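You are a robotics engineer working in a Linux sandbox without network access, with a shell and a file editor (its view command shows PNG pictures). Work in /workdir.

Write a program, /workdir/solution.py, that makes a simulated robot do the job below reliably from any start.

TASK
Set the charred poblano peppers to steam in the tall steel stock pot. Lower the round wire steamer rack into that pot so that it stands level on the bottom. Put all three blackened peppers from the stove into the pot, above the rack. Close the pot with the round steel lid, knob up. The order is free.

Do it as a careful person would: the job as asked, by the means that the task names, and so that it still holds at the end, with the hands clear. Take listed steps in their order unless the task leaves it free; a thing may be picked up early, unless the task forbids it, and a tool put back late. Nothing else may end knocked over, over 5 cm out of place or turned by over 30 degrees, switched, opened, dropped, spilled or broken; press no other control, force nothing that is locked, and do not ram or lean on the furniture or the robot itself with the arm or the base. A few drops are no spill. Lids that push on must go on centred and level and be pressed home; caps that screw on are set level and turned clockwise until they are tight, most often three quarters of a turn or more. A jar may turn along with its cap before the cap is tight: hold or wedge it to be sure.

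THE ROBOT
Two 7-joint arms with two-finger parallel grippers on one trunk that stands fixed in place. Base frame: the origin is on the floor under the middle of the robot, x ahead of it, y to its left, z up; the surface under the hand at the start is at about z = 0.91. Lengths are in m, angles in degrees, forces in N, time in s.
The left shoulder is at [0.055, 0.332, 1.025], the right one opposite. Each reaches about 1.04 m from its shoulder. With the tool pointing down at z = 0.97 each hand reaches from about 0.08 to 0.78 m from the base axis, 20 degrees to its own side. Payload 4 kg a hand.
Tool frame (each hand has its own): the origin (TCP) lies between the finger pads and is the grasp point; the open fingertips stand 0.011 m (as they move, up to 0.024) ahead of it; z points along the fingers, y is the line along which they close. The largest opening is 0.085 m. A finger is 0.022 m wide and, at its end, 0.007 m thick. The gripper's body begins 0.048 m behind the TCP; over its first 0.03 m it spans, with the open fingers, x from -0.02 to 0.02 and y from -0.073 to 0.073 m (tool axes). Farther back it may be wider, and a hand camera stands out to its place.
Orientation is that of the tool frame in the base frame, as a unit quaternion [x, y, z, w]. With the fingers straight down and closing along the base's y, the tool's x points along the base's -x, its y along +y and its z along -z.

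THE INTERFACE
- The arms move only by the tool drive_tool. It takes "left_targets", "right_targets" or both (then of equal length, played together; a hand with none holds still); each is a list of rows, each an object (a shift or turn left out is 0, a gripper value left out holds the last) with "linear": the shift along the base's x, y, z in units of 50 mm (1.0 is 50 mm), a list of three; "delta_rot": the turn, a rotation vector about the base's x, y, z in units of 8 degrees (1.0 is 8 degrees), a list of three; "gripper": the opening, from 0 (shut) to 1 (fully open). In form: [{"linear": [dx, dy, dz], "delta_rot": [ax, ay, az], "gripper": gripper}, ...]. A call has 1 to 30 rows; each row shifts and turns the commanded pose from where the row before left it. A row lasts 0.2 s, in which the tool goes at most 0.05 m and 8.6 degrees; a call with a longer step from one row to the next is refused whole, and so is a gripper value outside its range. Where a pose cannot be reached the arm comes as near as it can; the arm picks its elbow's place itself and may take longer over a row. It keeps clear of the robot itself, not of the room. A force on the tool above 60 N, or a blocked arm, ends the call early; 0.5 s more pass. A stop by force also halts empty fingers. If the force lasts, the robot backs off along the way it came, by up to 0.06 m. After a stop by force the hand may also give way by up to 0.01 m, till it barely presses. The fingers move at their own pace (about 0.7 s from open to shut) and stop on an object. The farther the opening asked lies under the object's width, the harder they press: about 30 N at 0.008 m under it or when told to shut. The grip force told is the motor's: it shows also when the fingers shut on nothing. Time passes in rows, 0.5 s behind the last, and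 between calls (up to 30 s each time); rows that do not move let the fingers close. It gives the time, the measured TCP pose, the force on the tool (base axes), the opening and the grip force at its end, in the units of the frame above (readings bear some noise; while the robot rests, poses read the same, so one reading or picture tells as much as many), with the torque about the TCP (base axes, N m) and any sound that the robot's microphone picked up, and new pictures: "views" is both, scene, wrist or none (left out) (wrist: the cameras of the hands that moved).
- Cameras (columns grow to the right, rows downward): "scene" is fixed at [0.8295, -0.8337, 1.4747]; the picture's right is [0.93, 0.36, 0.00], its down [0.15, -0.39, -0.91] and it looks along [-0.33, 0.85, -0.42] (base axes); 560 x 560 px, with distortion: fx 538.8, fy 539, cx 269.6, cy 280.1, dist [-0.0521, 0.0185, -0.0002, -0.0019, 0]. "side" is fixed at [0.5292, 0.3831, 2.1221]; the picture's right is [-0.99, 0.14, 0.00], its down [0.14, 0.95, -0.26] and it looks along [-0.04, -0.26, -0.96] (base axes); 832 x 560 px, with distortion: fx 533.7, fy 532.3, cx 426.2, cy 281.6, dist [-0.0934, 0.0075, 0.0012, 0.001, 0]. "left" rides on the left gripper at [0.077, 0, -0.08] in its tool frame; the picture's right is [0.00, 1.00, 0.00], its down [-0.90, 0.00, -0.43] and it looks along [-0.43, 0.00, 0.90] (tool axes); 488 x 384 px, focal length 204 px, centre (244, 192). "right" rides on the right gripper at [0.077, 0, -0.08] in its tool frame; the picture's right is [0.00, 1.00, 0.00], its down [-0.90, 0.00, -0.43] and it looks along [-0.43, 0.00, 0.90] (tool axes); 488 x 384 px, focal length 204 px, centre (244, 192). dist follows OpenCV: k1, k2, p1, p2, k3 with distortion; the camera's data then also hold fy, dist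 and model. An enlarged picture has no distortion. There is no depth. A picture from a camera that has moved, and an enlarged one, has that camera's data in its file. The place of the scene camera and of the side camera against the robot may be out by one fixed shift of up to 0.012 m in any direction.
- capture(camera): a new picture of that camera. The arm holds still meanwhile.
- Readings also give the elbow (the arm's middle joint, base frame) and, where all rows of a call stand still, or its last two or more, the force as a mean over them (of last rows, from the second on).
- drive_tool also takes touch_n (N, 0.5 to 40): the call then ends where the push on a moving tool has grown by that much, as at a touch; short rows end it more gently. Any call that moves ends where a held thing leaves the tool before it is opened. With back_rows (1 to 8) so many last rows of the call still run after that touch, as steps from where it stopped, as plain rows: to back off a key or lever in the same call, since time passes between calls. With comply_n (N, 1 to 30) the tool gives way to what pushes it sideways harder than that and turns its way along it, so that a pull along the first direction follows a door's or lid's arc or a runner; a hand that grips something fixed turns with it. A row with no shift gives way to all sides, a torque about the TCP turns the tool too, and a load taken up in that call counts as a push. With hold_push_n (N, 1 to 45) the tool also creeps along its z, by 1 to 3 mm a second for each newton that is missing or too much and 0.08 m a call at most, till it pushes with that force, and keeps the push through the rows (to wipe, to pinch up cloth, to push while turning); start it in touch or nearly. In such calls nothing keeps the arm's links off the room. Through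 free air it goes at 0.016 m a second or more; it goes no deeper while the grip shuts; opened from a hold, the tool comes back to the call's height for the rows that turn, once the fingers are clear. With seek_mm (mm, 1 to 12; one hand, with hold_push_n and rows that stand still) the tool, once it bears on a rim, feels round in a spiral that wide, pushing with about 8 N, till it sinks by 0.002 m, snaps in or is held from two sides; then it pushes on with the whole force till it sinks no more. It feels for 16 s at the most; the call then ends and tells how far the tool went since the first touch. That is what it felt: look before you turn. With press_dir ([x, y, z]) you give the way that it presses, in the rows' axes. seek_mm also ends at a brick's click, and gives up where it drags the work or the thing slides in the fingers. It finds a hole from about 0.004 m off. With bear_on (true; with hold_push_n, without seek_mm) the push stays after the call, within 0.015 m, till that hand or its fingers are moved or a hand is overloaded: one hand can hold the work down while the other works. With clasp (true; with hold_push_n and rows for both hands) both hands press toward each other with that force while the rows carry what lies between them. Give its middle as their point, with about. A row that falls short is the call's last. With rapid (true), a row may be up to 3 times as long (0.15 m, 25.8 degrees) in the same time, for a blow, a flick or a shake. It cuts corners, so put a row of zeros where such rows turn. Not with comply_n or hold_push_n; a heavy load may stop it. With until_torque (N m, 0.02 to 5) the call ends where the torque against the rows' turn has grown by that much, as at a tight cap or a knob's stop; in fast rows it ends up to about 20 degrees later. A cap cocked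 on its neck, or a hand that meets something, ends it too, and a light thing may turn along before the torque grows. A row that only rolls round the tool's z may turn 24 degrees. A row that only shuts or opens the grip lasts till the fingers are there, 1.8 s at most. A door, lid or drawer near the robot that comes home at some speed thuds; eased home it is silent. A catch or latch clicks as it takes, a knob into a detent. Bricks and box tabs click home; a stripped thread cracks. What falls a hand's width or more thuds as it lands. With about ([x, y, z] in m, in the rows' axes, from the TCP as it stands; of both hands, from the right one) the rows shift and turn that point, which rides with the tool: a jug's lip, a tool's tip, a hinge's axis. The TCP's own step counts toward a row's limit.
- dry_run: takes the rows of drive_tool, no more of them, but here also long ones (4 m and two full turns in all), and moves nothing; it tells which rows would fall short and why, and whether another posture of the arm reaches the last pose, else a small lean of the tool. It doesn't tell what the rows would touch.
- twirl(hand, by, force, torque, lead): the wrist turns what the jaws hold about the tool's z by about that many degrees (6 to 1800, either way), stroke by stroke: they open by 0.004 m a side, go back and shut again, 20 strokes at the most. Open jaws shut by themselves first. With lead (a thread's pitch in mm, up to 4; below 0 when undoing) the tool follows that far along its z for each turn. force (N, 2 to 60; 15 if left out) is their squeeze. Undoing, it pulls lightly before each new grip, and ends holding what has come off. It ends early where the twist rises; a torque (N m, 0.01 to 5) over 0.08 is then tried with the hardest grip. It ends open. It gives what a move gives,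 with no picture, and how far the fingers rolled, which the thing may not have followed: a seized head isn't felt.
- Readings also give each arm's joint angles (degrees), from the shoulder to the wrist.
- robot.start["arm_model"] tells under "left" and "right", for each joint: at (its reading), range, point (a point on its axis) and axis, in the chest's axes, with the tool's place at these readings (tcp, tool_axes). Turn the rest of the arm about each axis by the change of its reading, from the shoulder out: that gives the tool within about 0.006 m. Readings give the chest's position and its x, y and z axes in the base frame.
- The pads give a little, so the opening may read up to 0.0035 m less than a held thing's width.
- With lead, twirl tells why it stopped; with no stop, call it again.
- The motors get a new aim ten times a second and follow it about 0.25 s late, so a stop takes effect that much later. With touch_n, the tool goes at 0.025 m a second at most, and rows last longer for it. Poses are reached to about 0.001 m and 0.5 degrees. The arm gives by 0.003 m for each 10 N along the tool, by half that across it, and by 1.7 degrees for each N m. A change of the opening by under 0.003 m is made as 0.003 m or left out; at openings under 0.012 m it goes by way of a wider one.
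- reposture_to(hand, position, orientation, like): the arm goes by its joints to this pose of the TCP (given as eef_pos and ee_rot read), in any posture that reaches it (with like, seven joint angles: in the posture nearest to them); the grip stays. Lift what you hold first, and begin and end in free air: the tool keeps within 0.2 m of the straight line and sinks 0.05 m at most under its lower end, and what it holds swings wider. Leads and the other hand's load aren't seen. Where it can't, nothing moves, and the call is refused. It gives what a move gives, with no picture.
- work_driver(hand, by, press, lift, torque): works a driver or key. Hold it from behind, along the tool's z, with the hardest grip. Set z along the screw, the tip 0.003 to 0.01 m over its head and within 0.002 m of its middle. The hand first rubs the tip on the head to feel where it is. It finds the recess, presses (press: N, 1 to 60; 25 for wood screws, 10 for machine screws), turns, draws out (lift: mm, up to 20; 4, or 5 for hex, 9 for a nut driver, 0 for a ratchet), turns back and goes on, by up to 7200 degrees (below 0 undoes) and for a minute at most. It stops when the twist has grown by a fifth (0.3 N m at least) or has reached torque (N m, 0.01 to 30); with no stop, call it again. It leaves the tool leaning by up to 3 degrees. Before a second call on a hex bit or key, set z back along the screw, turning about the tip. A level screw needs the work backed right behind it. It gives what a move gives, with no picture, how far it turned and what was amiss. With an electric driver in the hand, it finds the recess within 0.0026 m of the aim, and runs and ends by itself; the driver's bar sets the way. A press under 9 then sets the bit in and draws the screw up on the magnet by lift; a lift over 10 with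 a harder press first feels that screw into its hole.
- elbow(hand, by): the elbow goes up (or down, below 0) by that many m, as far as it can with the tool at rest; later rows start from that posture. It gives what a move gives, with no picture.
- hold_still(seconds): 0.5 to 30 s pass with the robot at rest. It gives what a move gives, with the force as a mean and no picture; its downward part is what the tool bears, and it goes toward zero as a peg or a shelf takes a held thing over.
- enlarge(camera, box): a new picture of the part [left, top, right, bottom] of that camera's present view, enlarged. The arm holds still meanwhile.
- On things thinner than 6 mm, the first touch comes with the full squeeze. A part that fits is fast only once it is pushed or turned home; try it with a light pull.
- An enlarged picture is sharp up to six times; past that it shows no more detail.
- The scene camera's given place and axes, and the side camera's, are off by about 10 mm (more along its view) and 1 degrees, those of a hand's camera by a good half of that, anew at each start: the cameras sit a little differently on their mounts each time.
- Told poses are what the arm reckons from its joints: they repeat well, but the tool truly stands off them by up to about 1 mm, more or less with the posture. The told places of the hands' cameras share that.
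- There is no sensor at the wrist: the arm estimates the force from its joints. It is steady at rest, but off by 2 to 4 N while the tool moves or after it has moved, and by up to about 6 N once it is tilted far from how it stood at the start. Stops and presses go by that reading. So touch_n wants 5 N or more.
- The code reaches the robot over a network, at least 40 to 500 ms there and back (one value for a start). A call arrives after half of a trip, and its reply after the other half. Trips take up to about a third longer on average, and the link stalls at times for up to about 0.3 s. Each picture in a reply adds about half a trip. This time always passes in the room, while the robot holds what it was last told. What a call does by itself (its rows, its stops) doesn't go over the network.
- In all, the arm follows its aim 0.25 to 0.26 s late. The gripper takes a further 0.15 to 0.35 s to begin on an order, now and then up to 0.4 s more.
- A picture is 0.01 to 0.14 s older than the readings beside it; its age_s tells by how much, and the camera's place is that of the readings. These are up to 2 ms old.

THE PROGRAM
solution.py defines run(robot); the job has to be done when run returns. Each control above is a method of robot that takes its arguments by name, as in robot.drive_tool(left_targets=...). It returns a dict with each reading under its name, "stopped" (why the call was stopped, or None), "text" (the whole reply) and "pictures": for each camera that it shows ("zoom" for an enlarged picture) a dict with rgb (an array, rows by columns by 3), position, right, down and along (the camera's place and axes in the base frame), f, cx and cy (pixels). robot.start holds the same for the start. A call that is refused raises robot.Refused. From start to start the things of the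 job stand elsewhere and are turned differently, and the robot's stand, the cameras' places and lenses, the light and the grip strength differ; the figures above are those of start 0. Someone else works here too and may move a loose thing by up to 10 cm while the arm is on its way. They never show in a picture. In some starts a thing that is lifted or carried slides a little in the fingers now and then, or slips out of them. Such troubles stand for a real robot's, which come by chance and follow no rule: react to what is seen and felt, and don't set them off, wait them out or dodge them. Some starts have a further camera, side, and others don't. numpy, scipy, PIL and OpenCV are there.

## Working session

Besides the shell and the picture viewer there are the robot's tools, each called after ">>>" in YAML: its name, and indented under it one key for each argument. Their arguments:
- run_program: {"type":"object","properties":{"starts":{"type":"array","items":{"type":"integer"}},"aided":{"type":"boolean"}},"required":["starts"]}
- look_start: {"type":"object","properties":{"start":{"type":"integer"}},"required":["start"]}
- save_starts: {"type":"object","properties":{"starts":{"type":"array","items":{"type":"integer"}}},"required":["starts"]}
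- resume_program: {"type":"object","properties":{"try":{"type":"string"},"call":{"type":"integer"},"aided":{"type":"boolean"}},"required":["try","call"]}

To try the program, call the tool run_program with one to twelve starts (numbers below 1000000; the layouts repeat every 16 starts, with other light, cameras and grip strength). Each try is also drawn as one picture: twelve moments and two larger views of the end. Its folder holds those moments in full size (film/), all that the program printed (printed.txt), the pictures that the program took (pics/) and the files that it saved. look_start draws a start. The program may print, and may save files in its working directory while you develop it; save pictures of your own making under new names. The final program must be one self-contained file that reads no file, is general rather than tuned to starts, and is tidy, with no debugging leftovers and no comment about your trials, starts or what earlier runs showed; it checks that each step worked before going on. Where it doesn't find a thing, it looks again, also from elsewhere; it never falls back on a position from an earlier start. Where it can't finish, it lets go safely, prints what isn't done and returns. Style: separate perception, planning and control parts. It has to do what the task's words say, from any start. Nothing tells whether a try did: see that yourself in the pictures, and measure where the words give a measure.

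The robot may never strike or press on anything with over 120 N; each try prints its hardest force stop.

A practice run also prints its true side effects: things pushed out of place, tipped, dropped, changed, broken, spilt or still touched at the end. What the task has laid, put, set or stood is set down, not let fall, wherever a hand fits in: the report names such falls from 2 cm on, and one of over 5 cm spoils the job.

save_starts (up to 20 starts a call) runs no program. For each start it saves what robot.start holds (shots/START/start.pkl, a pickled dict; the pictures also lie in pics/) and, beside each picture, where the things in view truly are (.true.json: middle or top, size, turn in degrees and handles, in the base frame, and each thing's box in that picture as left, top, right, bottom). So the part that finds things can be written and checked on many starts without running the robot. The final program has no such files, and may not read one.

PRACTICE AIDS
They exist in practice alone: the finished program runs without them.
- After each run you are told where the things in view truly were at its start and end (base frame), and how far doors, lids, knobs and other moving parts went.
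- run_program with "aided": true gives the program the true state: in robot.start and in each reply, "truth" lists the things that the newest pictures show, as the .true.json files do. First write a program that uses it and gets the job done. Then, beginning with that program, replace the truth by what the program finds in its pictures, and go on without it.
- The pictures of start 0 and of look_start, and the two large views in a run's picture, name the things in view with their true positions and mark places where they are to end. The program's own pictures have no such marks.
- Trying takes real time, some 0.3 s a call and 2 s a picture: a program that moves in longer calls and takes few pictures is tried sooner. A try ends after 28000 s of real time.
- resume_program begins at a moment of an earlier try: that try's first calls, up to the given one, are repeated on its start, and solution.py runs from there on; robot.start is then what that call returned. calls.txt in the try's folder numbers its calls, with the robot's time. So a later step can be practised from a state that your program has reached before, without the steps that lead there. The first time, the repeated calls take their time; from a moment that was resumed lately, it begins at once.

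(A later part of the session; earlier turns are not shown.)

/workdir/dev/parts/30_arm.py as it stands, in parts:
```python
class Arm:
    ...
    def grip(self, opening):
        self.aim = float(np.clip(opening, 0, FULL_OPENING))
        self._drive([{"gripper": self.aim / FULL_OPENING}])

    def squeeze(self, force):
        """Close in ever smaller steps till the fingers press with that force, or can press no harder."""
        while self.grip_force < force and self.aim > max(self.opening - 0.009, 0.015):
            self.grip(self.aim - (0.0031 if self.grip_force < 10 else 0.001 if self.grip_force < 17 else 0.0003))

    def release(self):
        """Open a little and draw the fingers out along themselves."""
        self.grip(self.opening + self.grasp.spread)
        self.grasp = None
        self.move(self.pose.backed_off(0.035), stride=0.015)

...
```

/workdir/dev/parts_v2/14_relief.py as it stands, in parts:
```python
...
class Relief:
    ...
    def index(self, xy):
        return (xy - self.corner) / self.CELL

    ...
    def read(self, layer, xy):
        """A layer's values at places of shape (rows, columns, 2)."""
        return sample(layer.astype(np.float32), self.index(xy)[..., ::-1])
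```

```bash
cd /workdir/dev; cat parts/30_arm.py parts/38_scout.py
```

```text
class Arm:
    """Moves one arm and takes pictures with its camera."""

    def __init__(self, robot, side):
        self.robot, self.side = robot, side
        self.reach = Reach(robot.start, side)
        self.reply = robot.start
        self.mount = np.zeros(6)
        self.aim = FULL_OPENING     # the opening last asked for
        self.grasp = None           # where and how the thing in the hand was taken
        model = robot.start["arm_model"][side]
        self.pose = self._measured(np.copysign(180, model["at"][6] * model["axis"][6][2]))
        self.home = Pose(at(self.reach.shoulder + [0.36, np.copysign(0.08, self.pose.pos[1]), 0], TRAVEL_Z), 0, (10, 0))

    def _measured(self, near_yaw):
        axes = Rotation.from_quat(self.reply[f"{self.side}_ee_rot"]).as_matrix()
        return Pose.from_axes(self.reply[f"{self.side}_eef_pos"], axes, near_yaw)

    @property
    def opening(self):
        return self.reply[f"{self.side}_gripper_width"]

    @property
    def grip_force(self):
        return self.reply[f"{self.side}_grasp_force"]

    def _drive(self, rows, **options):
        self.reply = self.robot.drive_tool(**{f"{self.side}_targets": rows}, **options)
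        return self.reply["stopped"]

    def _steps(self, start, goal, stride, eased):
        """Poses from start to goal, each within reach and one row from the last."""
        turn = abs(goal.yaw - start.yaw) + np.linalg.norm(goal.lean - start.lean)
        count = max(np.linalg.norm(goal.pos - start.pos) / stride, turn / 7.0)
        shares = np.linspace(0, 1, int(count * (1.5 if eased else 1)) + 2)[1:]
        if eased:
            shares = shares ** 2 * (3 - 2 * shares)
        return [self.reach.fit(start.toward(goal, share)) for share in shares]

    def move(self, *goals, stride=0.045, touch=None):
        """Go through the goals on straight lines. Gives why it stopped short, or None."""
        path, start = [self.pose], self.pose
        for goal in goals:
            for step in self._steps(start, goal, stride, eased=touch is None):
                last = path[-1]
                parts = int(np.degrees(Rotation.from_matrix(step.axes @ last.axes.T).magnitude()) / 7.9) + 1
                path += [last.toward(step, (k + 1) / parts) for k in range(parts)]
            start = goal
        options = {} if touch is None else {"touch_n": touch}
        for first in range(0, len(path) - 1, 30):
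            leg = path[first:first + 31]
            rows = [{"linear": ((b.pos - a.pos) / 0.05).tolist(),
                     "delta_rot": (Rotation.from_matrix(b.axes @ a.axes.T).as_rotvec(degrees=True) / 8).tolist()}
                    for a, b in zip(leg, leg[1:])]
            stopped = self._drive(rows, **options)
            measured = self._measured(leg[len(leg) // 2].yaw)
            if stopped or np.linalg.norm(measured.pos - leg[-1].pos) > 0.006:
                self.pose = measured
                return stopped or "fell short"
            self.pose = leg[-1]
        return None

    def go(self, *goals, **options):
        """Move where nothing should be in the way."""
        stopped = self.move(*goals, **options)
        if stopped:
            raise Trouble(f"the {self.side} arm stopped: {stopped}")

    def travel(self, goal, height=CLEAR_Z, stride=0.045):
        """Rise above the pot's rim, cross over and come down to the goal."""
        way = [self.pose.at_height(height)] if self.pose.pos[2] < height - 0.001 else []
        if goal.pos[2] < height - 0.001:
            way.append(goal.at_height(height))
        self.go(*way, goal, stride=stride)

    def lower(self, goal, early=0.015, beyond=0.012):
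        """Sink toward the goal till something bears the load. Gives the height of that over the goal."""
        z = goal.pos[2]
        if not self.move(goal.at_height(min(z + early, self.pose.pos[2])), stride=0.005, touch=TOUCH):
            self.move(goal.at_height(z - beyond), stride=0.002, touch=TOUCH)
        return self.pose.pos[2] - z

    def grip(self, opening):
        self.aim = float(np.clip(opening, 0, FULL_OPENING))
        self._drive([{"gripper": self.aim / FULL_OPENING}])

    def squeeze(self, force):
        """Close in ever smaller steps till the fingers press with that force, or can press no harder."""
        while self.grip_force < force and self.aim > max(self.opening - 0.009, 0.015):
            self.grip(self.aim - (0.0031 if self.grip_force < 10 else 0.001 if self.grip_force < 17 else 0.0003))

    def release(self):
        """Open a little and draw the fingers out along themselves."""
        self.grip(self.opening + self.grasp.spread)
        self.grasp = None
        self.move(self.pose.backed_off(0.035), stride=0.015)

    def rise(self):
        self.move(self.pose.at_height(TRAVEL_Z), stride=0.025)

    def let_go(self):
        """Set what is still held back where it came from, and withdraw."""
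        if self.grasp:
            away = self.pose.pos - self.grasp.pose.pos
            if self.grip_force > 5 and self.opening > 0.0025 and np.linalg.norm(away) > 0.008:
                if np.linalg.norm(away[:2]) > 0.01:
                    self.rise()
                    self.move(self.grasp.pose.at_height(TRAVEL_Z), stride=0.025)
                self.lower(self.grasp.pose)
            self.release()
        self.rise()
        self.grip(FULL_OPENING)
        self.move(self.home)

    def look(self, target=None, radius=None):
        """A picture from here; with a target, enlarged to a level circle round it."""
        if target is None:
            return View(self.robot.capture(camera=self.side)["pictures"][self.side], self.opening, self.mount)
        seen = (self.pose.local(ring(radius)[:, 0] + target) - CAMERA_PLACE) @ CAMERA_AXES
        pixels = np.clip(FOCAL * seen[:, :2] / np.maximum(seen[:, 2:], 0.01) + PICTURE_SIZE / 2, 0, PICTURE_SIZE)
        box = np.concatenate([pixels.min(axis=0), pixels.max(axis=0)]).astype(int).tolist()
        return View(self.robot.enlarge(camera=self.side, box=box)["pictures"]["zoom"], self.opening, self.mount)

    def scan(self, target, radius, camera_z, baseline):
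        """Pictures of a target from over it and from six places round about."""
        views = []
        for shift in [np.zeros(2)] + [baseline * unit(angle) for angle in range(15, 360, 60)]:
            self.travel(self.reach.viewpoint(target, camera_z, shift))
            views.append(self.look(target, radius))
        return views

    def calibrate(self):
        """Find how the camera sits on its bracket from pictures of whatever lies ahead."""
        middle = at(self.reach.shoulder * [1, 0.85, 1] + [0.49, 0, 0], 1.30)
        for attempt in range(3):
            views = []
            for x, y, yaw, lean in ((0, 0, 0, 25), (0, 0, 65, 25), (0, 0.08, 0, 25), (-0.06, 0, 0, 8),
                                    (0.03, 0, 0, 45), (0, -0.04, -65, 25)):
                aim = Pose(middle + [x, y - 0.08 * attempt, 0], yaw, (lean, 0))
                self.travel(aim.to(aim.pos - aim.axes @ CAMERA_PLACE))
                views.append(self.look())
            self.mount, agreeing = calibrate(views)
            if agreeing > 80:
                return
        raise Trouble(f"the {self.side} camera could not be calibrated")

    def unwind(self):
        """Turn the camera outward and take the posture with all joints mid-range."""
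        x, y, _ = self.pose.pos
        self.move(Pose((x, y, TRAVEL_Z), self.pose.yaw / 2))
        self.reply = self.robot.reposture_to(
            hand=self.side, position=self.home.pos.tolist(), like=[0, 10, 0, 80, 0, 80, 0],
            orientation=Rotation.from_matrix(self.home.axes).as_quat().tolist())
        self.pose = self._measured(0)


class Scout:
    """Takes the hand cameras to where things are and keeps what they saw."""
    SURVEYS = (((0.5, 0.35), (0.75, 0.3), (0.72, 0.03), (0.5, 0.03)),
               ((0.42, 0.12), (0.62, 0.18), (0.85, 0.15), (0.8, 0.45), (0.55, 0.52), (0.6, -0.12)))
    PEPPER_AREAS = ((0.62, -0.31), (0.5, -0.1), (0.75, -0.1), (0.62, -0.55), (0.6, 0.15))
    SURE = 0.3

    def __init__(self, left, right):
        self.left, self.right = left, right
        self.last_seen = {}
        self.survey = []
        self.loose_peppers = []

    @property
    def pot(self):
        return self.last_seen[POT.name]

    def inspect(self, arm, kind, near):
        """A close look for a thing at about the given place."""
        for _ in range(2):
            target = at(near, kind.z)
            arm.travel(arm.reach.viewpoint(target, 1.31 if kind is POT else 1.25))
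            seen = find_standing(arm.look(target, kind.radius + 0.03), kind, near, 0.03)
            note('inspect', kind, seen)
            if seen.score > self.SURE and abs(seen.pos[2] - kind.z) < 0.012:
                if kind is POT:
                    arm.mount[2] += seen.pos[2] - kind.z    # the rim's known height corrects the camera's depth
                    note('mount', arm.mount.copy(), arm.side)
                self.last_seen[kind.name] = seen._replace(pos=at(seen.pos, kind.z))
                return True
            near = find_round([arm.look()], kind, near[:2], 0.13)[0].pos
        return False

    def locate(self, kind):
        """Find a thing: where it was, else in the survey of the worktop, else in new surveys."""
        arm = self.left
        if kind.name in self.last_seen and self.inspect(arm, kind, self.last_seen[kind.name].pos):
            return self.last_seen[kind.name]
        for targets in (None,) + self.SURVEYS:
            if targets:
                self.survey = []
                for target in targets:
                    arm.travel(arm.reach.viewpoint(at(target, 1.0), 1.31))
                    self.survey.append(arm.look())
            guesses = find_round(self.survey, kind, (0.62, 0.22), (0.32, 0.4), 8) if self.survey else []
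            if any(self.inspect(arm, kind, guess.pos) for guess in guesses[:2]):
                return self.last_seen[kind.name]
        raise Trouble(f"the {kind.name} was not found")

    def follow_pot(self, view):
        """Take the pot's place from a view past a held thing, where that view is clear enough."""
        seen = find_round([view], POT, self.pot.pos[:2], 0.12)[0]
        note('pot', seen, self.pot)
        if seen.score > 0.4:
            self.last_seen[POT.name] = seen

    def held(self, view, kind, held):
        """How a thing lies in the left hand now."""
        pose = self.left.pose
        seen = find_tilted([view], kind, held.carried_by(pose))
        note('in hand', seen, held.carried_by(pose))
        if seen.score < self.SURE:
            raise Trouble(f"the {kind.name} is not where it should be in the hand")
        return seen.held_by(pose)

    def rack_is_in(self):
        """Whether the rack's rods are seen level in the pot, as high as its feet hold them."""
        pot = self.locate(POT)
        view = self.left.look(pot.pos, 0.14)
        seen = find_round([view], RACK._replace(z=POT_FLOOR + RACK_HEIGHT), pot.pos[:2], 0.015)[0]
        note('rack in pot', seen, seen.match(view, RACK_RODS))
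        return seen.match(view, RACK_RODS) > self.SURE

    def lid_on_pot(self):
        """The lid, if it lies on the pot in any way."""
        self.left.travel(self.left.reach.viewpoint(self.pot.pos, 1.32))
        view = self.left.look(self.pot.pos, 0.15)
        seen = find_tilted([view], LID, find_round([view], LID._replace(z=RIM_Z + 0.003), self.pot.pos[:2], 0.1)[0])
        knob = seen.match(view, LID_KNOB)
        note('lid on pot', seen, knob, self.pot)
        return seen if min(seen.score, knob) > self.SURE else None

    def contents(self):
        arm = self.right
        if not self.inspect(arm, POT, self.pot.pos):
            arm.travel(arm.home)
            self.locate(POT)
            self.left.travel(self.left.home)
        contents = Contents(arm.scan(self.pot.pos, 0.13, 1.31, 0.025), self.pot)
        note('contents', contents)
        return contents

    def _scan_peppers(self, middle, half, camera_z, baseline, step):
        views = self.right.scan(at(middle, 0.97), half - 0.01, camera_z, baseline)
        for view in views:
            view.mask(self.pot.points(np.vstack([ring(POT_OUTER), ring(POT_OUTER, WORKTOP - RIM_Z)])), 0.02)
        relief = Relief(views, middle, half, np.arange(WORKTOP - 0.015, 1.02, step))
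        found = find_peppers(relief)
        note('wide' if half > 0.2 else 'close', relief, found)
        return found

    def _pepper_leads(self):
        yield self.loose_peppers
        for area in self.PEPPER_AREAS:
            yield self._scan_peppers(area, 0.25, 1.31, 0.05, 0.004)

    def peppers(self):
        """Peppers outside the pot, seen from close by: where some were left, else after a search."""
        for leads in self._pepper_leads():
            for lead in leads:
                middle = np.mean([other.centre for other in leads
                                  if np.linalg.norm(other.centre - lead.centre) < 0.14], axis=0)
                self.loose_peppers = self._scan_peppers(middle, 0.135, 1.25, 0.035, 0.0025)
                whole = [pepper for pepper in self.loose_peppers if np.linalg.norm(pepper.centre - middle) < 0.08]
                if whole:
                    return whole
        raise Trouble("no further pepper was found")
```

```bash
cd /workdir/dev; cat parts/40_job.py; cat rec.py build.sh brief.py
```

```text
class Job:
    """The steps of the job. The left hand takes rack and lid, the right hand the peppers."""
    TRIES = 5
    PEPPER_GRIP = 25.0
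    PEPPER_BULK = 28e-6     # the least that a pepper adds to the contents of the pot

    def __init__(self, robot):
        self.left, self.right = Arm(robot, "left"), Arm(robot, "right")
        self.scout = Scout(self.left, self.right)
        self.troubles = (Trouble, robot.Refused)
        self.contents = None
        self.peppers_in = 0
        self.laid = False
        self.failed_pinches = []
        self.askew_lid = None
        self.lid_aim = np.zeros(3)

    def persist(self, attempt, has_worked):
        """Make attempts at a step till a look shows that it is done."""
        for _ in range(self.TRIES):
            try:
                attempt()
            except self.troubles as trouble:
                print(f"Looking again, as {trouble}.")
                note('TROUBLE', str(trouble))
                self.let_go()
            if has_worked():
                return
        raise Trouble("too many attempts have failed")

    def let_go(self):
        for arm in sorted((self.left, self.right), key=lambda arm: arm.grasp is not None):
            try:
                arm.let_go()
            except self.troubles as trouble:
                print(f"The {arm.side} arm stays where it is, as {trouble}.")

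    def prepare(self):
        for arm in (self.left, self.right):
            arm.unwind()
            arm.calibrate()
            arm.travel(arm.home)

    def reach_for(self, arm, grasp, has_stayed, slack):
        """Put the open fingers round a thing, after a last look that it is still there."""
        hover = grasp.pose.backed_off(0.05)
        arm.grip(grasp.opening)
        arm.travel(hover.at_height(max(hover.pos[2], CLEAR_Z)))
        arm.go(hover, stride=0.005, touch=2 * TOUCH)
        if not has_stayed(arm.look()):
            raise Trouble("the thing to take has moved")
        arm.grasp = grasp
        if arm.move(grasp.pose, stride=0.005, touch=TOUCH):
            if arm.pose.pos[2] > grasp.pose.pos[2] + slack:
                raise Trouble("the fingers met something")
            arm.go(arm.pose.backed_off(0.002))

    def take_round(self, kind, seen, grasp, lift=TRAVEL_Z + 0.01):
        """Pick up the rack or the lid. Gives how it lies in the hand."""
        def has_stayed(view):
            now = find_tilted([view], kind, seen)
            note('hover', now, seen)
            return now.score > Scout.SURE and np.linalg.norm((now.pos - seen.pos)[:2]) < 0.005

        arm = self.left
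        note('grasp', grasp)
        self.reach_for(arm, grasp, has_stayed, slack=0.006)
        arm.grip(0)
        note('width', arm.opening, arm.grip_force, grasp.width)
        if abs(arm.opening - grasp.width) > 0.008:
            raise Trouble(f"the grip missed the {kind.name}")
        held = seen.held_by(arm.pose)
        arm.go(arm.pose.at_height(lift), stride=0.025)
        return held

    def take_rack(self):
        """Pick up the rack, after turning it if it stands too far off to be pinched squarely."""
        arm, scout = self.left, self.scout
        for _ in range(3):
            rack = scout.locate(RACK)
            grasp = plan_rack_pinch(arm.reach, rack, scout.pot)
            if grasp:
                return self.take_round(RACK, rack, grasp)
            grasp, turned = plan_rack_turn(arm.reach, rack, scout.pot)
            self.take_round(RACK, rack, grasp, lift=grasp.pose.pos[2] + 0.008)
            arm.grasp = grasp._replace(pose=turned)
            arm.go(turned.at_height(arm.pose.pos[2]))
            arm.lower(turned)
            note('turn gap', arm.pose, turned)
            arm.release()
        raise Trouble("the rack cannot be pinched squarely")

    def take_lid(self, lid):
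        return self.take_round(LID, lid, plan_knob_pinch(self.left.reach, lid, self.scout.pot))

    def put_rack(self):
        arm, scout = self.left, self.scout
        held = self.take_rack()
        landing = plan_rack_landing(arm.reach, held, scout.pot)[1]
        for _ in range(3):
            arm.go(landing.at_height(TRAVEL_Z), stride=0.025)
            view, planned = arm.look(), landing
            held = scout.held(view, RACK, held)
            scout.follow_pot(view)
            landing = plan_rack_landing(arm.reach, held, scout.pot)[1]
            if np.linalg.norm(landing.pos - planned.pos) < 0.006:
                break
        note('landing', landing)
        arm.go(landing.at_height(TRAVEL_Z - 0.02))
        gap = arm.lower(landing)
        note('gap', gap)
        if gap > 0.025:
            raise Trouble("the rack did not get to the bottom")
        arm.release()
        arm.go(landing.at_height(RIM_Z), landing.at_height(TRAVEL_Z), stride=0.025)
        arm.grip(FULL_OPENING)

    def tighten(self):
        """Squeeze the pepper, which settles in the fingers as it is carried."""
        self.right.squeeze(self.PEPPER_GRIP)
        note('width', self.right.opening, self.right.grip_force)
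        if self.right.opening < 0.025:
            raise Trouble("there is no pepper in the hand")

    def take_pepper(self, pepper, grasp):
        """Pick up a pepper. Gives its underside in the tool frame."""
        def has_stayed(view):
            note('dark', dark_share(view, pepper))
            return dark_share(view, pepper) > 0.65

        arm = self.right
        self.reach_for(arm, grasp, has_stayed, slack=0.014)
        arm.grip(grasp.width + 0.002)
        underside = arm.pose.local(pepper.underside)
        for z in (arm.pose.pos[2] + 0.01, arm.pose.pos[2] + 0.035, TRAVEL_Z):
            self.tighten()
            arm.go(arm.pose.at_height(z), stride=0.005, touch=2 * TOUCH)
        return underside

    def put_pepper(self):
        scout = self.scout
        self.laid = False
        pepper, grasp = plan_pepper_pinch(self.right.reach, scout.peppers(), scout.pot, self.failed_pinches)
        note('pinch', grasp)
        try:
            underside = self.take_pepper(pepper, grasp)
        except Trouble:
            self.failed_pinches.append(grasp.pose)
            raise
        for margin in (0.014, 0.03):
            if self.lay_pepper(underside, margin):
                scout.loose_peppers = [other for other in scout.loose_peppers if other is not pepper]
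                self.laid = True
                return
        raise Trouble("the pepper did not get down to the rack")

    def lay_pepper(self, underside, margin):
        """Take the held pepper down into the pot and let it go there, if it gets far enough."""
        arm, scout = self.right, self.scout

        def plan():
            landing = plan_pepper_landing(arm.reach, underside, min(arm.opening + 0.012, FULL_OPENING),
                                          scout.pot, self.contents, self.peppers_in < 2, margin)
            return landing, landing.to(at(scout.pot.pos - landing.axes @ underside.mean(axis=0), TRAVEL_Z))

        self.tighten()
        arm.go(plan()[1], stride=0.025)
        scout.follow_pot(arm.look())
        landing, entry = plan()
        note('landing', landing, arm.opening, arm.grip_force)
        arm.go(entry, stride=0.025)
        self.tighten()
        if not arm.move(entry.at_height(RIM_Z), landing.at_height(landing.pos[2] + 0.05), stride=0.005, touch=TOUCH):
            arm.lower(landing, beyond=0.03)
        note('gap', arm.pose.pos[2] - landing.pos[2])
        down = arm.pose.pos[2] < landing.pos[2] + 0.04
        if down:
            arm.release()
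        arm.go(arm.pose.at_height(RIM_Z), entry, stride=0.025)
        if down:
            arm.grip(FULL_OPENING)
        return down

    def pot_has_filled(self):
        """Whether one more pepper is seen in the pot. Laying one may make the heap settle."""
        before, self.contents = self.contents, self.scout.contents()
        expected = self.PEPPER_BULK * self.peppers_in if self.laid else before.bulk
        return self.contents.bulk > expected + self.PEPPER_BULK

    def take_lid_off(self):
        """Set a lid that lies askew on the pot back where it came from, and aim off for its miss."""
        arm, scout = self.left, self.scout
        held = self.take_lid(self.askew_lid)
        miss = at(self.askew_lid.pos - scout.pot.pos, 0)
        self.lid_aim -= miss * min(1, 0.0025 / np.linalg.norm(miss))
        rest = scout.last_seen[LID.name].pos
        arm.grasp = arm.grasp._replace(pose=pose_for(held, rest, arm.reach.heading(rest)))
        arm.let_go()

    def put_lid(self):
        """Lay the lid on the pot, while the right hand's camera makes sure that the pot has stayed."""
        arm, watcher, scout = self.left, self.right, self.scout
        if self.askew_lid:
            self.take_lid_off()
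        scout.locate(POT)
        held = self.take_lid(scout.locate(LID))
        watcher.travel(watcher.reach.viewpoint(scout.pot.pos, 1.32, stand_off=0.24))
        seat, yaw = scout.pot.pos + self.lid_aim, arm.reach.heading(scout.pot.pos)
        arm.go(pose_for(held, seat, yaw).at_height(TRAVEL_Z + 0.01), stride=0.025)
        held = scout.held(arm.look(), LID, held)
        view = watcher.look(scout.pot.pos, 0.15).mask(held.carried_by(arm.pose).points(LID.outline), 0.015)
        seen = find_round([view], POT, scout.pot.pos[:2], 0.11)[0]
        note('watcher', seen, scout.pot)
        if np.linalg.norm(seen.pos - scout.pot.pos) > 0.015:
            raise Trouble("the pot has moved")
        landing = pose_for(held, seat, yaw)
        arm.go(landing.at_height(TRAVEL_Z + 0.01))
        gap = arm.lower(landing, early=0.02, beyond=0.015)
        note('gap', gap)
        if gap > 0.02:
            raise Trouble("the lid did not get down to the pot")
        arm.release()
        arm.grip(FULL_OPENING)
        watcher.travel(watcher.home)

    def pot_is_closed(self):
        """Whether the lid is seen on the pot with its rim down all round."""
        lid = self.scout.lid_on_pot()
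        seated = lid is not None and lid.points(LID.rim)[:, 2].max() < RIM_Z + 0.0083
        self.askew_lid = None if seated else lid
        return seated

    def place_rack(self):
        self.scout.locate(POT)
        self.persist(self.put_rack, self.scout.rack_is_in)
        self.left.travel(self.left.home)
        self.contents = self.scout.contents()

    def place_pepper(self):
        self.persist(self.put_pepper, self.pot_has_filled)
        self.peppers_in += 1

    def place_lid(self):
        self.right.travel(self.right.home)
        self.persist(self.put_lid, self.pot_is_closed)
        self.left.travel(self.left.home)


def run(robot):
    job = Job(robot)
    steps = [("setting up the cameras", job.prepare), ("the rack", job.place_rack),
             *((f"pepper {number}", job.place_pepper) for number in (1, 2, 3)), ("the lid", job.place_lid)]
    try:
        while steps:
            steps[0][1]()
            steps.pop(0)
        print("The peppers lie on the rack in the pot, and the lid is on.")
    except job.troubles as trouble:
        print(f"Not done, as {trouble}: {', '.join(name for name, _ in steps)}.")
        job.let_go()


import pickle, sys, time, traceback
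np.set_printoptions(precision=4, suppress=True, linewidth=200)
LOG=[]
class Rec:
    def __init__(s, robot):
        s._r=robot; s.start=robot.start; s.Refused=robot.Refused; s.width={'left':0.085,'right':0.085}; s.n=0; s.clock=0
    def __getattr__(s,name):
        f=getattr(s._r,name)
        def call(**kw):
            r=f(**kw); s.n+=1
            for h in s.width:
                s.width[h]=r.get(h+'_gripper_width',s.width[h])
            s.clock=r.get('clock',s.clock)
            fr=sys._getframe(1); st=[]
            while fr and len(st)<8: st.append(fr.f_code.co_name); fr=fr.f_back
            e=dict(n=s.n,call=name,stack=st,clock=s.clock,kw={k:(v if 'targets' not in k else len(v)) for k,v in kw.items()},width=dict(s.width),
                   reply={k:v for k,v in r.items() if k not in('pictures',)})
            if r.get('pictures'):
                p=dict(list(r['pictures'].values())[0]); p['png']=cv2.imencode('.png',p.pop('rgb'))[1]; e['pic']=p
            LOG.append(e)
            return r
        return call
def _plain(v):
    if isinstance(v,(Relief,Contents)): return {k:_plain(x) for k,x in v.__dict__.items()}
    if isinstance(v,Pepper): return {k:x for k,x in v._asdict().items() if k!='relief'}
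    if isinstance(v,Kind): return v.name
    if hasattr(v,'_asdict'): return {k:_plain(x) for k,x in v._asdict().items()}
    if isinstance(v,(list,tuple)): return [_plain(x) for x in v]
    if isinstance(v,View): return None
    if isinstance(v,(np.ndarray,np.generic,int,float,str,bool,type(None))): return v
    return type(v).__name__
def note(tag,*v): LOG.append(dict(note=tag,v=_plain(v)))
_cal=calibrate
def calibrate(views):
    r=_cal(views); note('mount',r[0].copy(),r[1]); return r
_run=run
def run(robot):
    try: _run(Rec(robot))
    except Exception: print(traceback.format_exc()[-450:])
    finally: pickle.dump(LOG,open('log.pkl','wb'))
#!/bin/sh
cd /workdir; cat dev/parts/*.py dev/rec.py > solution.py; python -m py_compile solution.py && wc -l solution.py
from rep import *
def brief(run):
    log=getlog(run);out=[];n=0;st={};ev=[]
    for i,e in enumerate(log):
        n=e.get('n',n)
        if 'note' in e:
            t,v=e['note'],e['v']
            if t=='TROUBLE': out.append('[%d %s]'%(n,v[0][:70]))
            elif t=='turn gap': out.append('T%.0f'%((v[0]['pos'][2]-v[1]['pos'][2])*1000))
            elif t=='gap': out.append('g%.0f'%(v[0]*1000))
            elif t=='contents': out.append('b%.0f'%(v[0]['bulk']*1e6))
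            elif t=='rack in pot': out.append('r%.2f'%v[1])
            elif t=='dark' and v[0]<0.76: out.append('dark%.2f'%v[0])
            elif t=='inspect' and v[1]['score']<0.45: out.append('insp-%s%.2f'%(v[0],v[1]['score']))
            elif t=='in hand':
                d=np.linalg.norm(v[0]['pos']-v[1]['pos']);a=np.degrees(np.arccos(min(1,v[0]['axes'][:,2]@v[1]['axes'][:,2])))
                if d>0.006 or a>4 or v[0]['score']<0.42: out.append('hand(%.0fmm %.0fdeg %.2f)'%(d*1000,a,v[0]['score']))
            elif t=='watcher': out.append('w%.0f/%.2f'%(np.linalg.norm(v[0]['pos']-v[1]['pos'])*1000,v[0]['score']))
            elif t=='mount' and not isinstance(v[1],str) and v[1]<200: out.append('cal%d'%v[1])
            continue
        r=e['reply']
        if 'heard' in r['text']: out.append('<%d %s>'%(n,[l for l in r['text'].split('\n') if 'heard' in l][0][:40]))
        s=r.get('stopped')
        if s and 'lower' not in e['stack'] and 'squeeze' not in e['stack']: out.append('<%d stop %s %s>'%(n,[x for x in e['stack'] if x not in('_drive','move','go','travel')][0],s.split(':')[-1][:25]))
    F=[e['reply'].get('right_grasp_force',0) for e in log if 'reply' in e]
    print(run[4:],'F%.0f'%max(F),' '.join(out)[:420])
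for r in sys.argv[1:]:
    for d in sorted(glob.glob('../runs/'+r+'*')): brief(d.split('/')[-1])
```

```bash
cd /workdir/dev; cat t23.py; cat t24.py; ls ../runs | tail -12; cat lidtest.py
```

```text
from rep import *
def show(run,lo,hi,h='right',who='ABC'):
    print('==',run)
    for e in getlog(run):
        if 'n' in e and lo<=e['n']<=hi and e['call']=='drive_tool':
            r=e['reply'];T={key(t):t for t in r.get('truth') or [] if key(t)}
            print(e['n'],[s for s in e['stack'] if s not in('_drive','move','go')][:2],'t%.1f'%e['clock'],'z %.4f'%r[h+'_eef_pos'][2],'w %.4f F %.1f'%(r[h+'_gripper_width'],r[h+'_grasp_force']),(r['stopped'] or '')[-75:-48],' '.join('%s%s/%d/%d'%(k,np.array(T[k]['centre']),T[k]['yaw'],T[k]['tilt']) for k in who if k in T))
a=sys.argv
show(a[1],int(a[2]),int(a[3]),who=a[4])
from rep import *
rows=[]
for d in sorted(glob.glob('../runs/016*')+glob.glob('../runs/017*')):
    run=d.split('/')[-1];log=getlog(run);F=0;seq=None;S=[]
    mx=[x[1] for x in notes(log,'width') if len(x)==3][0]
    for e in log:
        if e.get('note')=='pinch': aim=e['v'][0]['width']+0.002;seq=[];S.append(seq)
        if e.get('call')=='drive_tool' and 'right_targets' in e['kw']:
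            r=e['reply']
            if 'squeeze' in e['stack']:
                aim-=0.0031 if F<10 else 0.001 if F<17 else 0.0003
                seq.append(((r['right_gripper_width']-aim)*1000,r['right_grasp_force']))
                rows.append(seq[-1]+(mx,))
            F=r['right_grasp_force']
    if run[-2:] in('36','41','43','49','35'):
        for q in S[:3]: print(run[-2:],'%.0f'%mx,' '.join('%.1f:%.0f'%x for x in q if x[1]>3)[:200])
a=np.array(rows)
for lo in np.arange(-4,10,1.0):
    m=(a[:,0]>=lo)&(a[:,0]<lo+1)
    if m.any(): print(lo,m.sum(),np.percentile(a[m,1],[0,10,50,90,100]).round(1))
016_start37
016_start38
016_start39
016_start40
017_start37
017_start41
017_start42
017_start43
017_start44
017_start46
017_start49
017_start56

_pose_for=pose_for
OFF=np.zeros(3)
def pose_for(held,pos,yaw):
    if sys._getframe(1).f_code.co_name=='put_lid': pos=pos+OFF
    return _pose_for(held,pos,yaw)
def run(robot):
    job=Job(robot);sc=job.scout;arm=job.left
    job.prepare();sc.locate(POT)
    seek=arm.feel_for_seat
    for k,(d,ang,use) in enumerate([(0.005,30,1),(0.008,150,1),(0.012,270,1),(0.005,200,0),(0.009,80,0),(0.018,320,0),(0.003,100,0)]):
        OFF[:2]=d*unit(ang)
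        arm.feel_for_seat=seek if use else (lambda:None)
        note('TRIAL',d,ang,use)
        try:
            job.right.travel(job.right.home)
            job.put_lid()
            ok=job.pot_is_closed();note('CLOSED',ok)
            if ok:
                lid=sc.lid_on_pot()
                held = job.take_round(LID, lid, plan_knob_pinch)
                rest = sc.last_seen[LID.name].pos
                arm.grasp = arm.grasp._replace(pose=pose_for(held, rest, arm.reach.heading(rest)))
                arm.let_go()
        except Trouble as t:
            note('TROUBLE',str(t));job.let_go()
```

```bash
cd /workdir/dev; python t24.py 2>&1 | tail -32
```

```text
35 33 -0.1:10 3.5:11 4.0:12 4.6:18 4.9:17 5.2:18 5.5:18 5.8:18 6.1:19 6.4:17 6.7:18 6.6:21 6.9:21 7.2:26
35 33 1.8:7 4.1:13 4.7:16 5.2:19 5.5:18 5.8:19 6.1:19 6.4:19 6.7:19 7.0:21 7.3:21 7.3:26
35 33 -1.5:24 2.6:8 4.5:15 5.2:18 5.5:19 5.8:19 6.1:19 6.4:19 6.7:19 7.0:21 7.3:20 7.2:26
36 43 1.0:14 2.0:11 3.0:15 3.4:20 3.7:20 4.0:20 4.3:20 4.3:24 4.6:24 4.9:24 5.2:24 5.1:23 5.4:23 5.3:26
36 43 1.6:9 4.0:18 4.3:18 4.6:21 4.9:20 4.6:24 4.9:24 5.2:24 5.5:24 5.8:24 6.1:24 6.1:26
36 43 -1.2:31
41 42 2.3:9 4.5:20 4.8:21 5.1:24 5.4:24 5.7:24 6.0:24 6.3:24 6.6:24 6.2:30 6.5:25
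41 42 1.9:6 3.7:14 4.3:18 4.6:19 4.9:20 5.2:21 5.2:24 5.5:24 5.8:24 6.1:24 6.4:23 6.7:24 5.7:23 6.0:24 6.3:24 6.6:24 6.0:24 6.3:24 6.6:24 6.6:24 6.5:25
41 42 -0.8:34
43 21 2.8:6 5.1:12 6.1:12 7.1:13 7.8:17 8.8:21 9.1:21
43 21 3.0:7 5.8:12 6.8:12 7.3:13 8.3:17 9.0:21 9.3:21
43 21 2.8:5 4.8:10 7.4:13 8.1:17 8.6:21 8.9:20 8.9:21 9.2:21
49 37 -1.4:26
49 37 -0.0:33
49 37 -1.3:28
-3.0 1 [16.8 16.8 16.8 16.8 16.8]
-2.0 9 [ 0.1  0.8 23.3 28.6 31.1]
-1.0 5 [ 0.1  0.3  9.6 34.  34.5]
0.0 44 [ 0.   0.1  0.8  2.5 14.3]
1.0 27 [ 0.1  1.9  5.3  7.3 10.8]
2.0 30 [ 4.6  5.1  7.4 10.7 14.8]
3.0 40 [ 0.1  8.4 14.1 18.5 20.4]
4.0 108 [ 9.  13.5 18.4 22.4 24.5]
5.0 145 [10.8 14.9 20.9 24.1 29.4]
6.0 156 [11.5 16.2 22.8 26.7 30.6]
7.0 114 [ 0.2 16.5 22.3 26.2 31. ]
8.0 81 [16.7 17.5 22.2 23.4 29.1]
9.0 20 [ 0.5 20.8 22.  23.1 23.6]
```

```bash
cd /workdir/dev; python - <<'E'
p='parts/30_arm.py';s=open(p).read()
old=s[s.index('    def squeeze(self, force):'):s.index('    def release(self):')]
new='''    def squeeze(self, force):
        """Close in ever smaller steps till the fingers press with that force, or can press no harder.
        The peak at the first touch, before the aim lies well under the opening, does not count."""
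        while self.aim > max(self.opening - 0.009, 0.015):
            if self.grip_force >= force and self.aim < self.opening - 0.003:
                return
            self.grip(self.aim - (0.0031 if self.grip_force < 10 else 0.001 if self.grip_force < 17 else 0.0003))

'''
open(p,'w').write(s.replace(old,new))
E
./build.sh
```

```text
1326 solution.py
```

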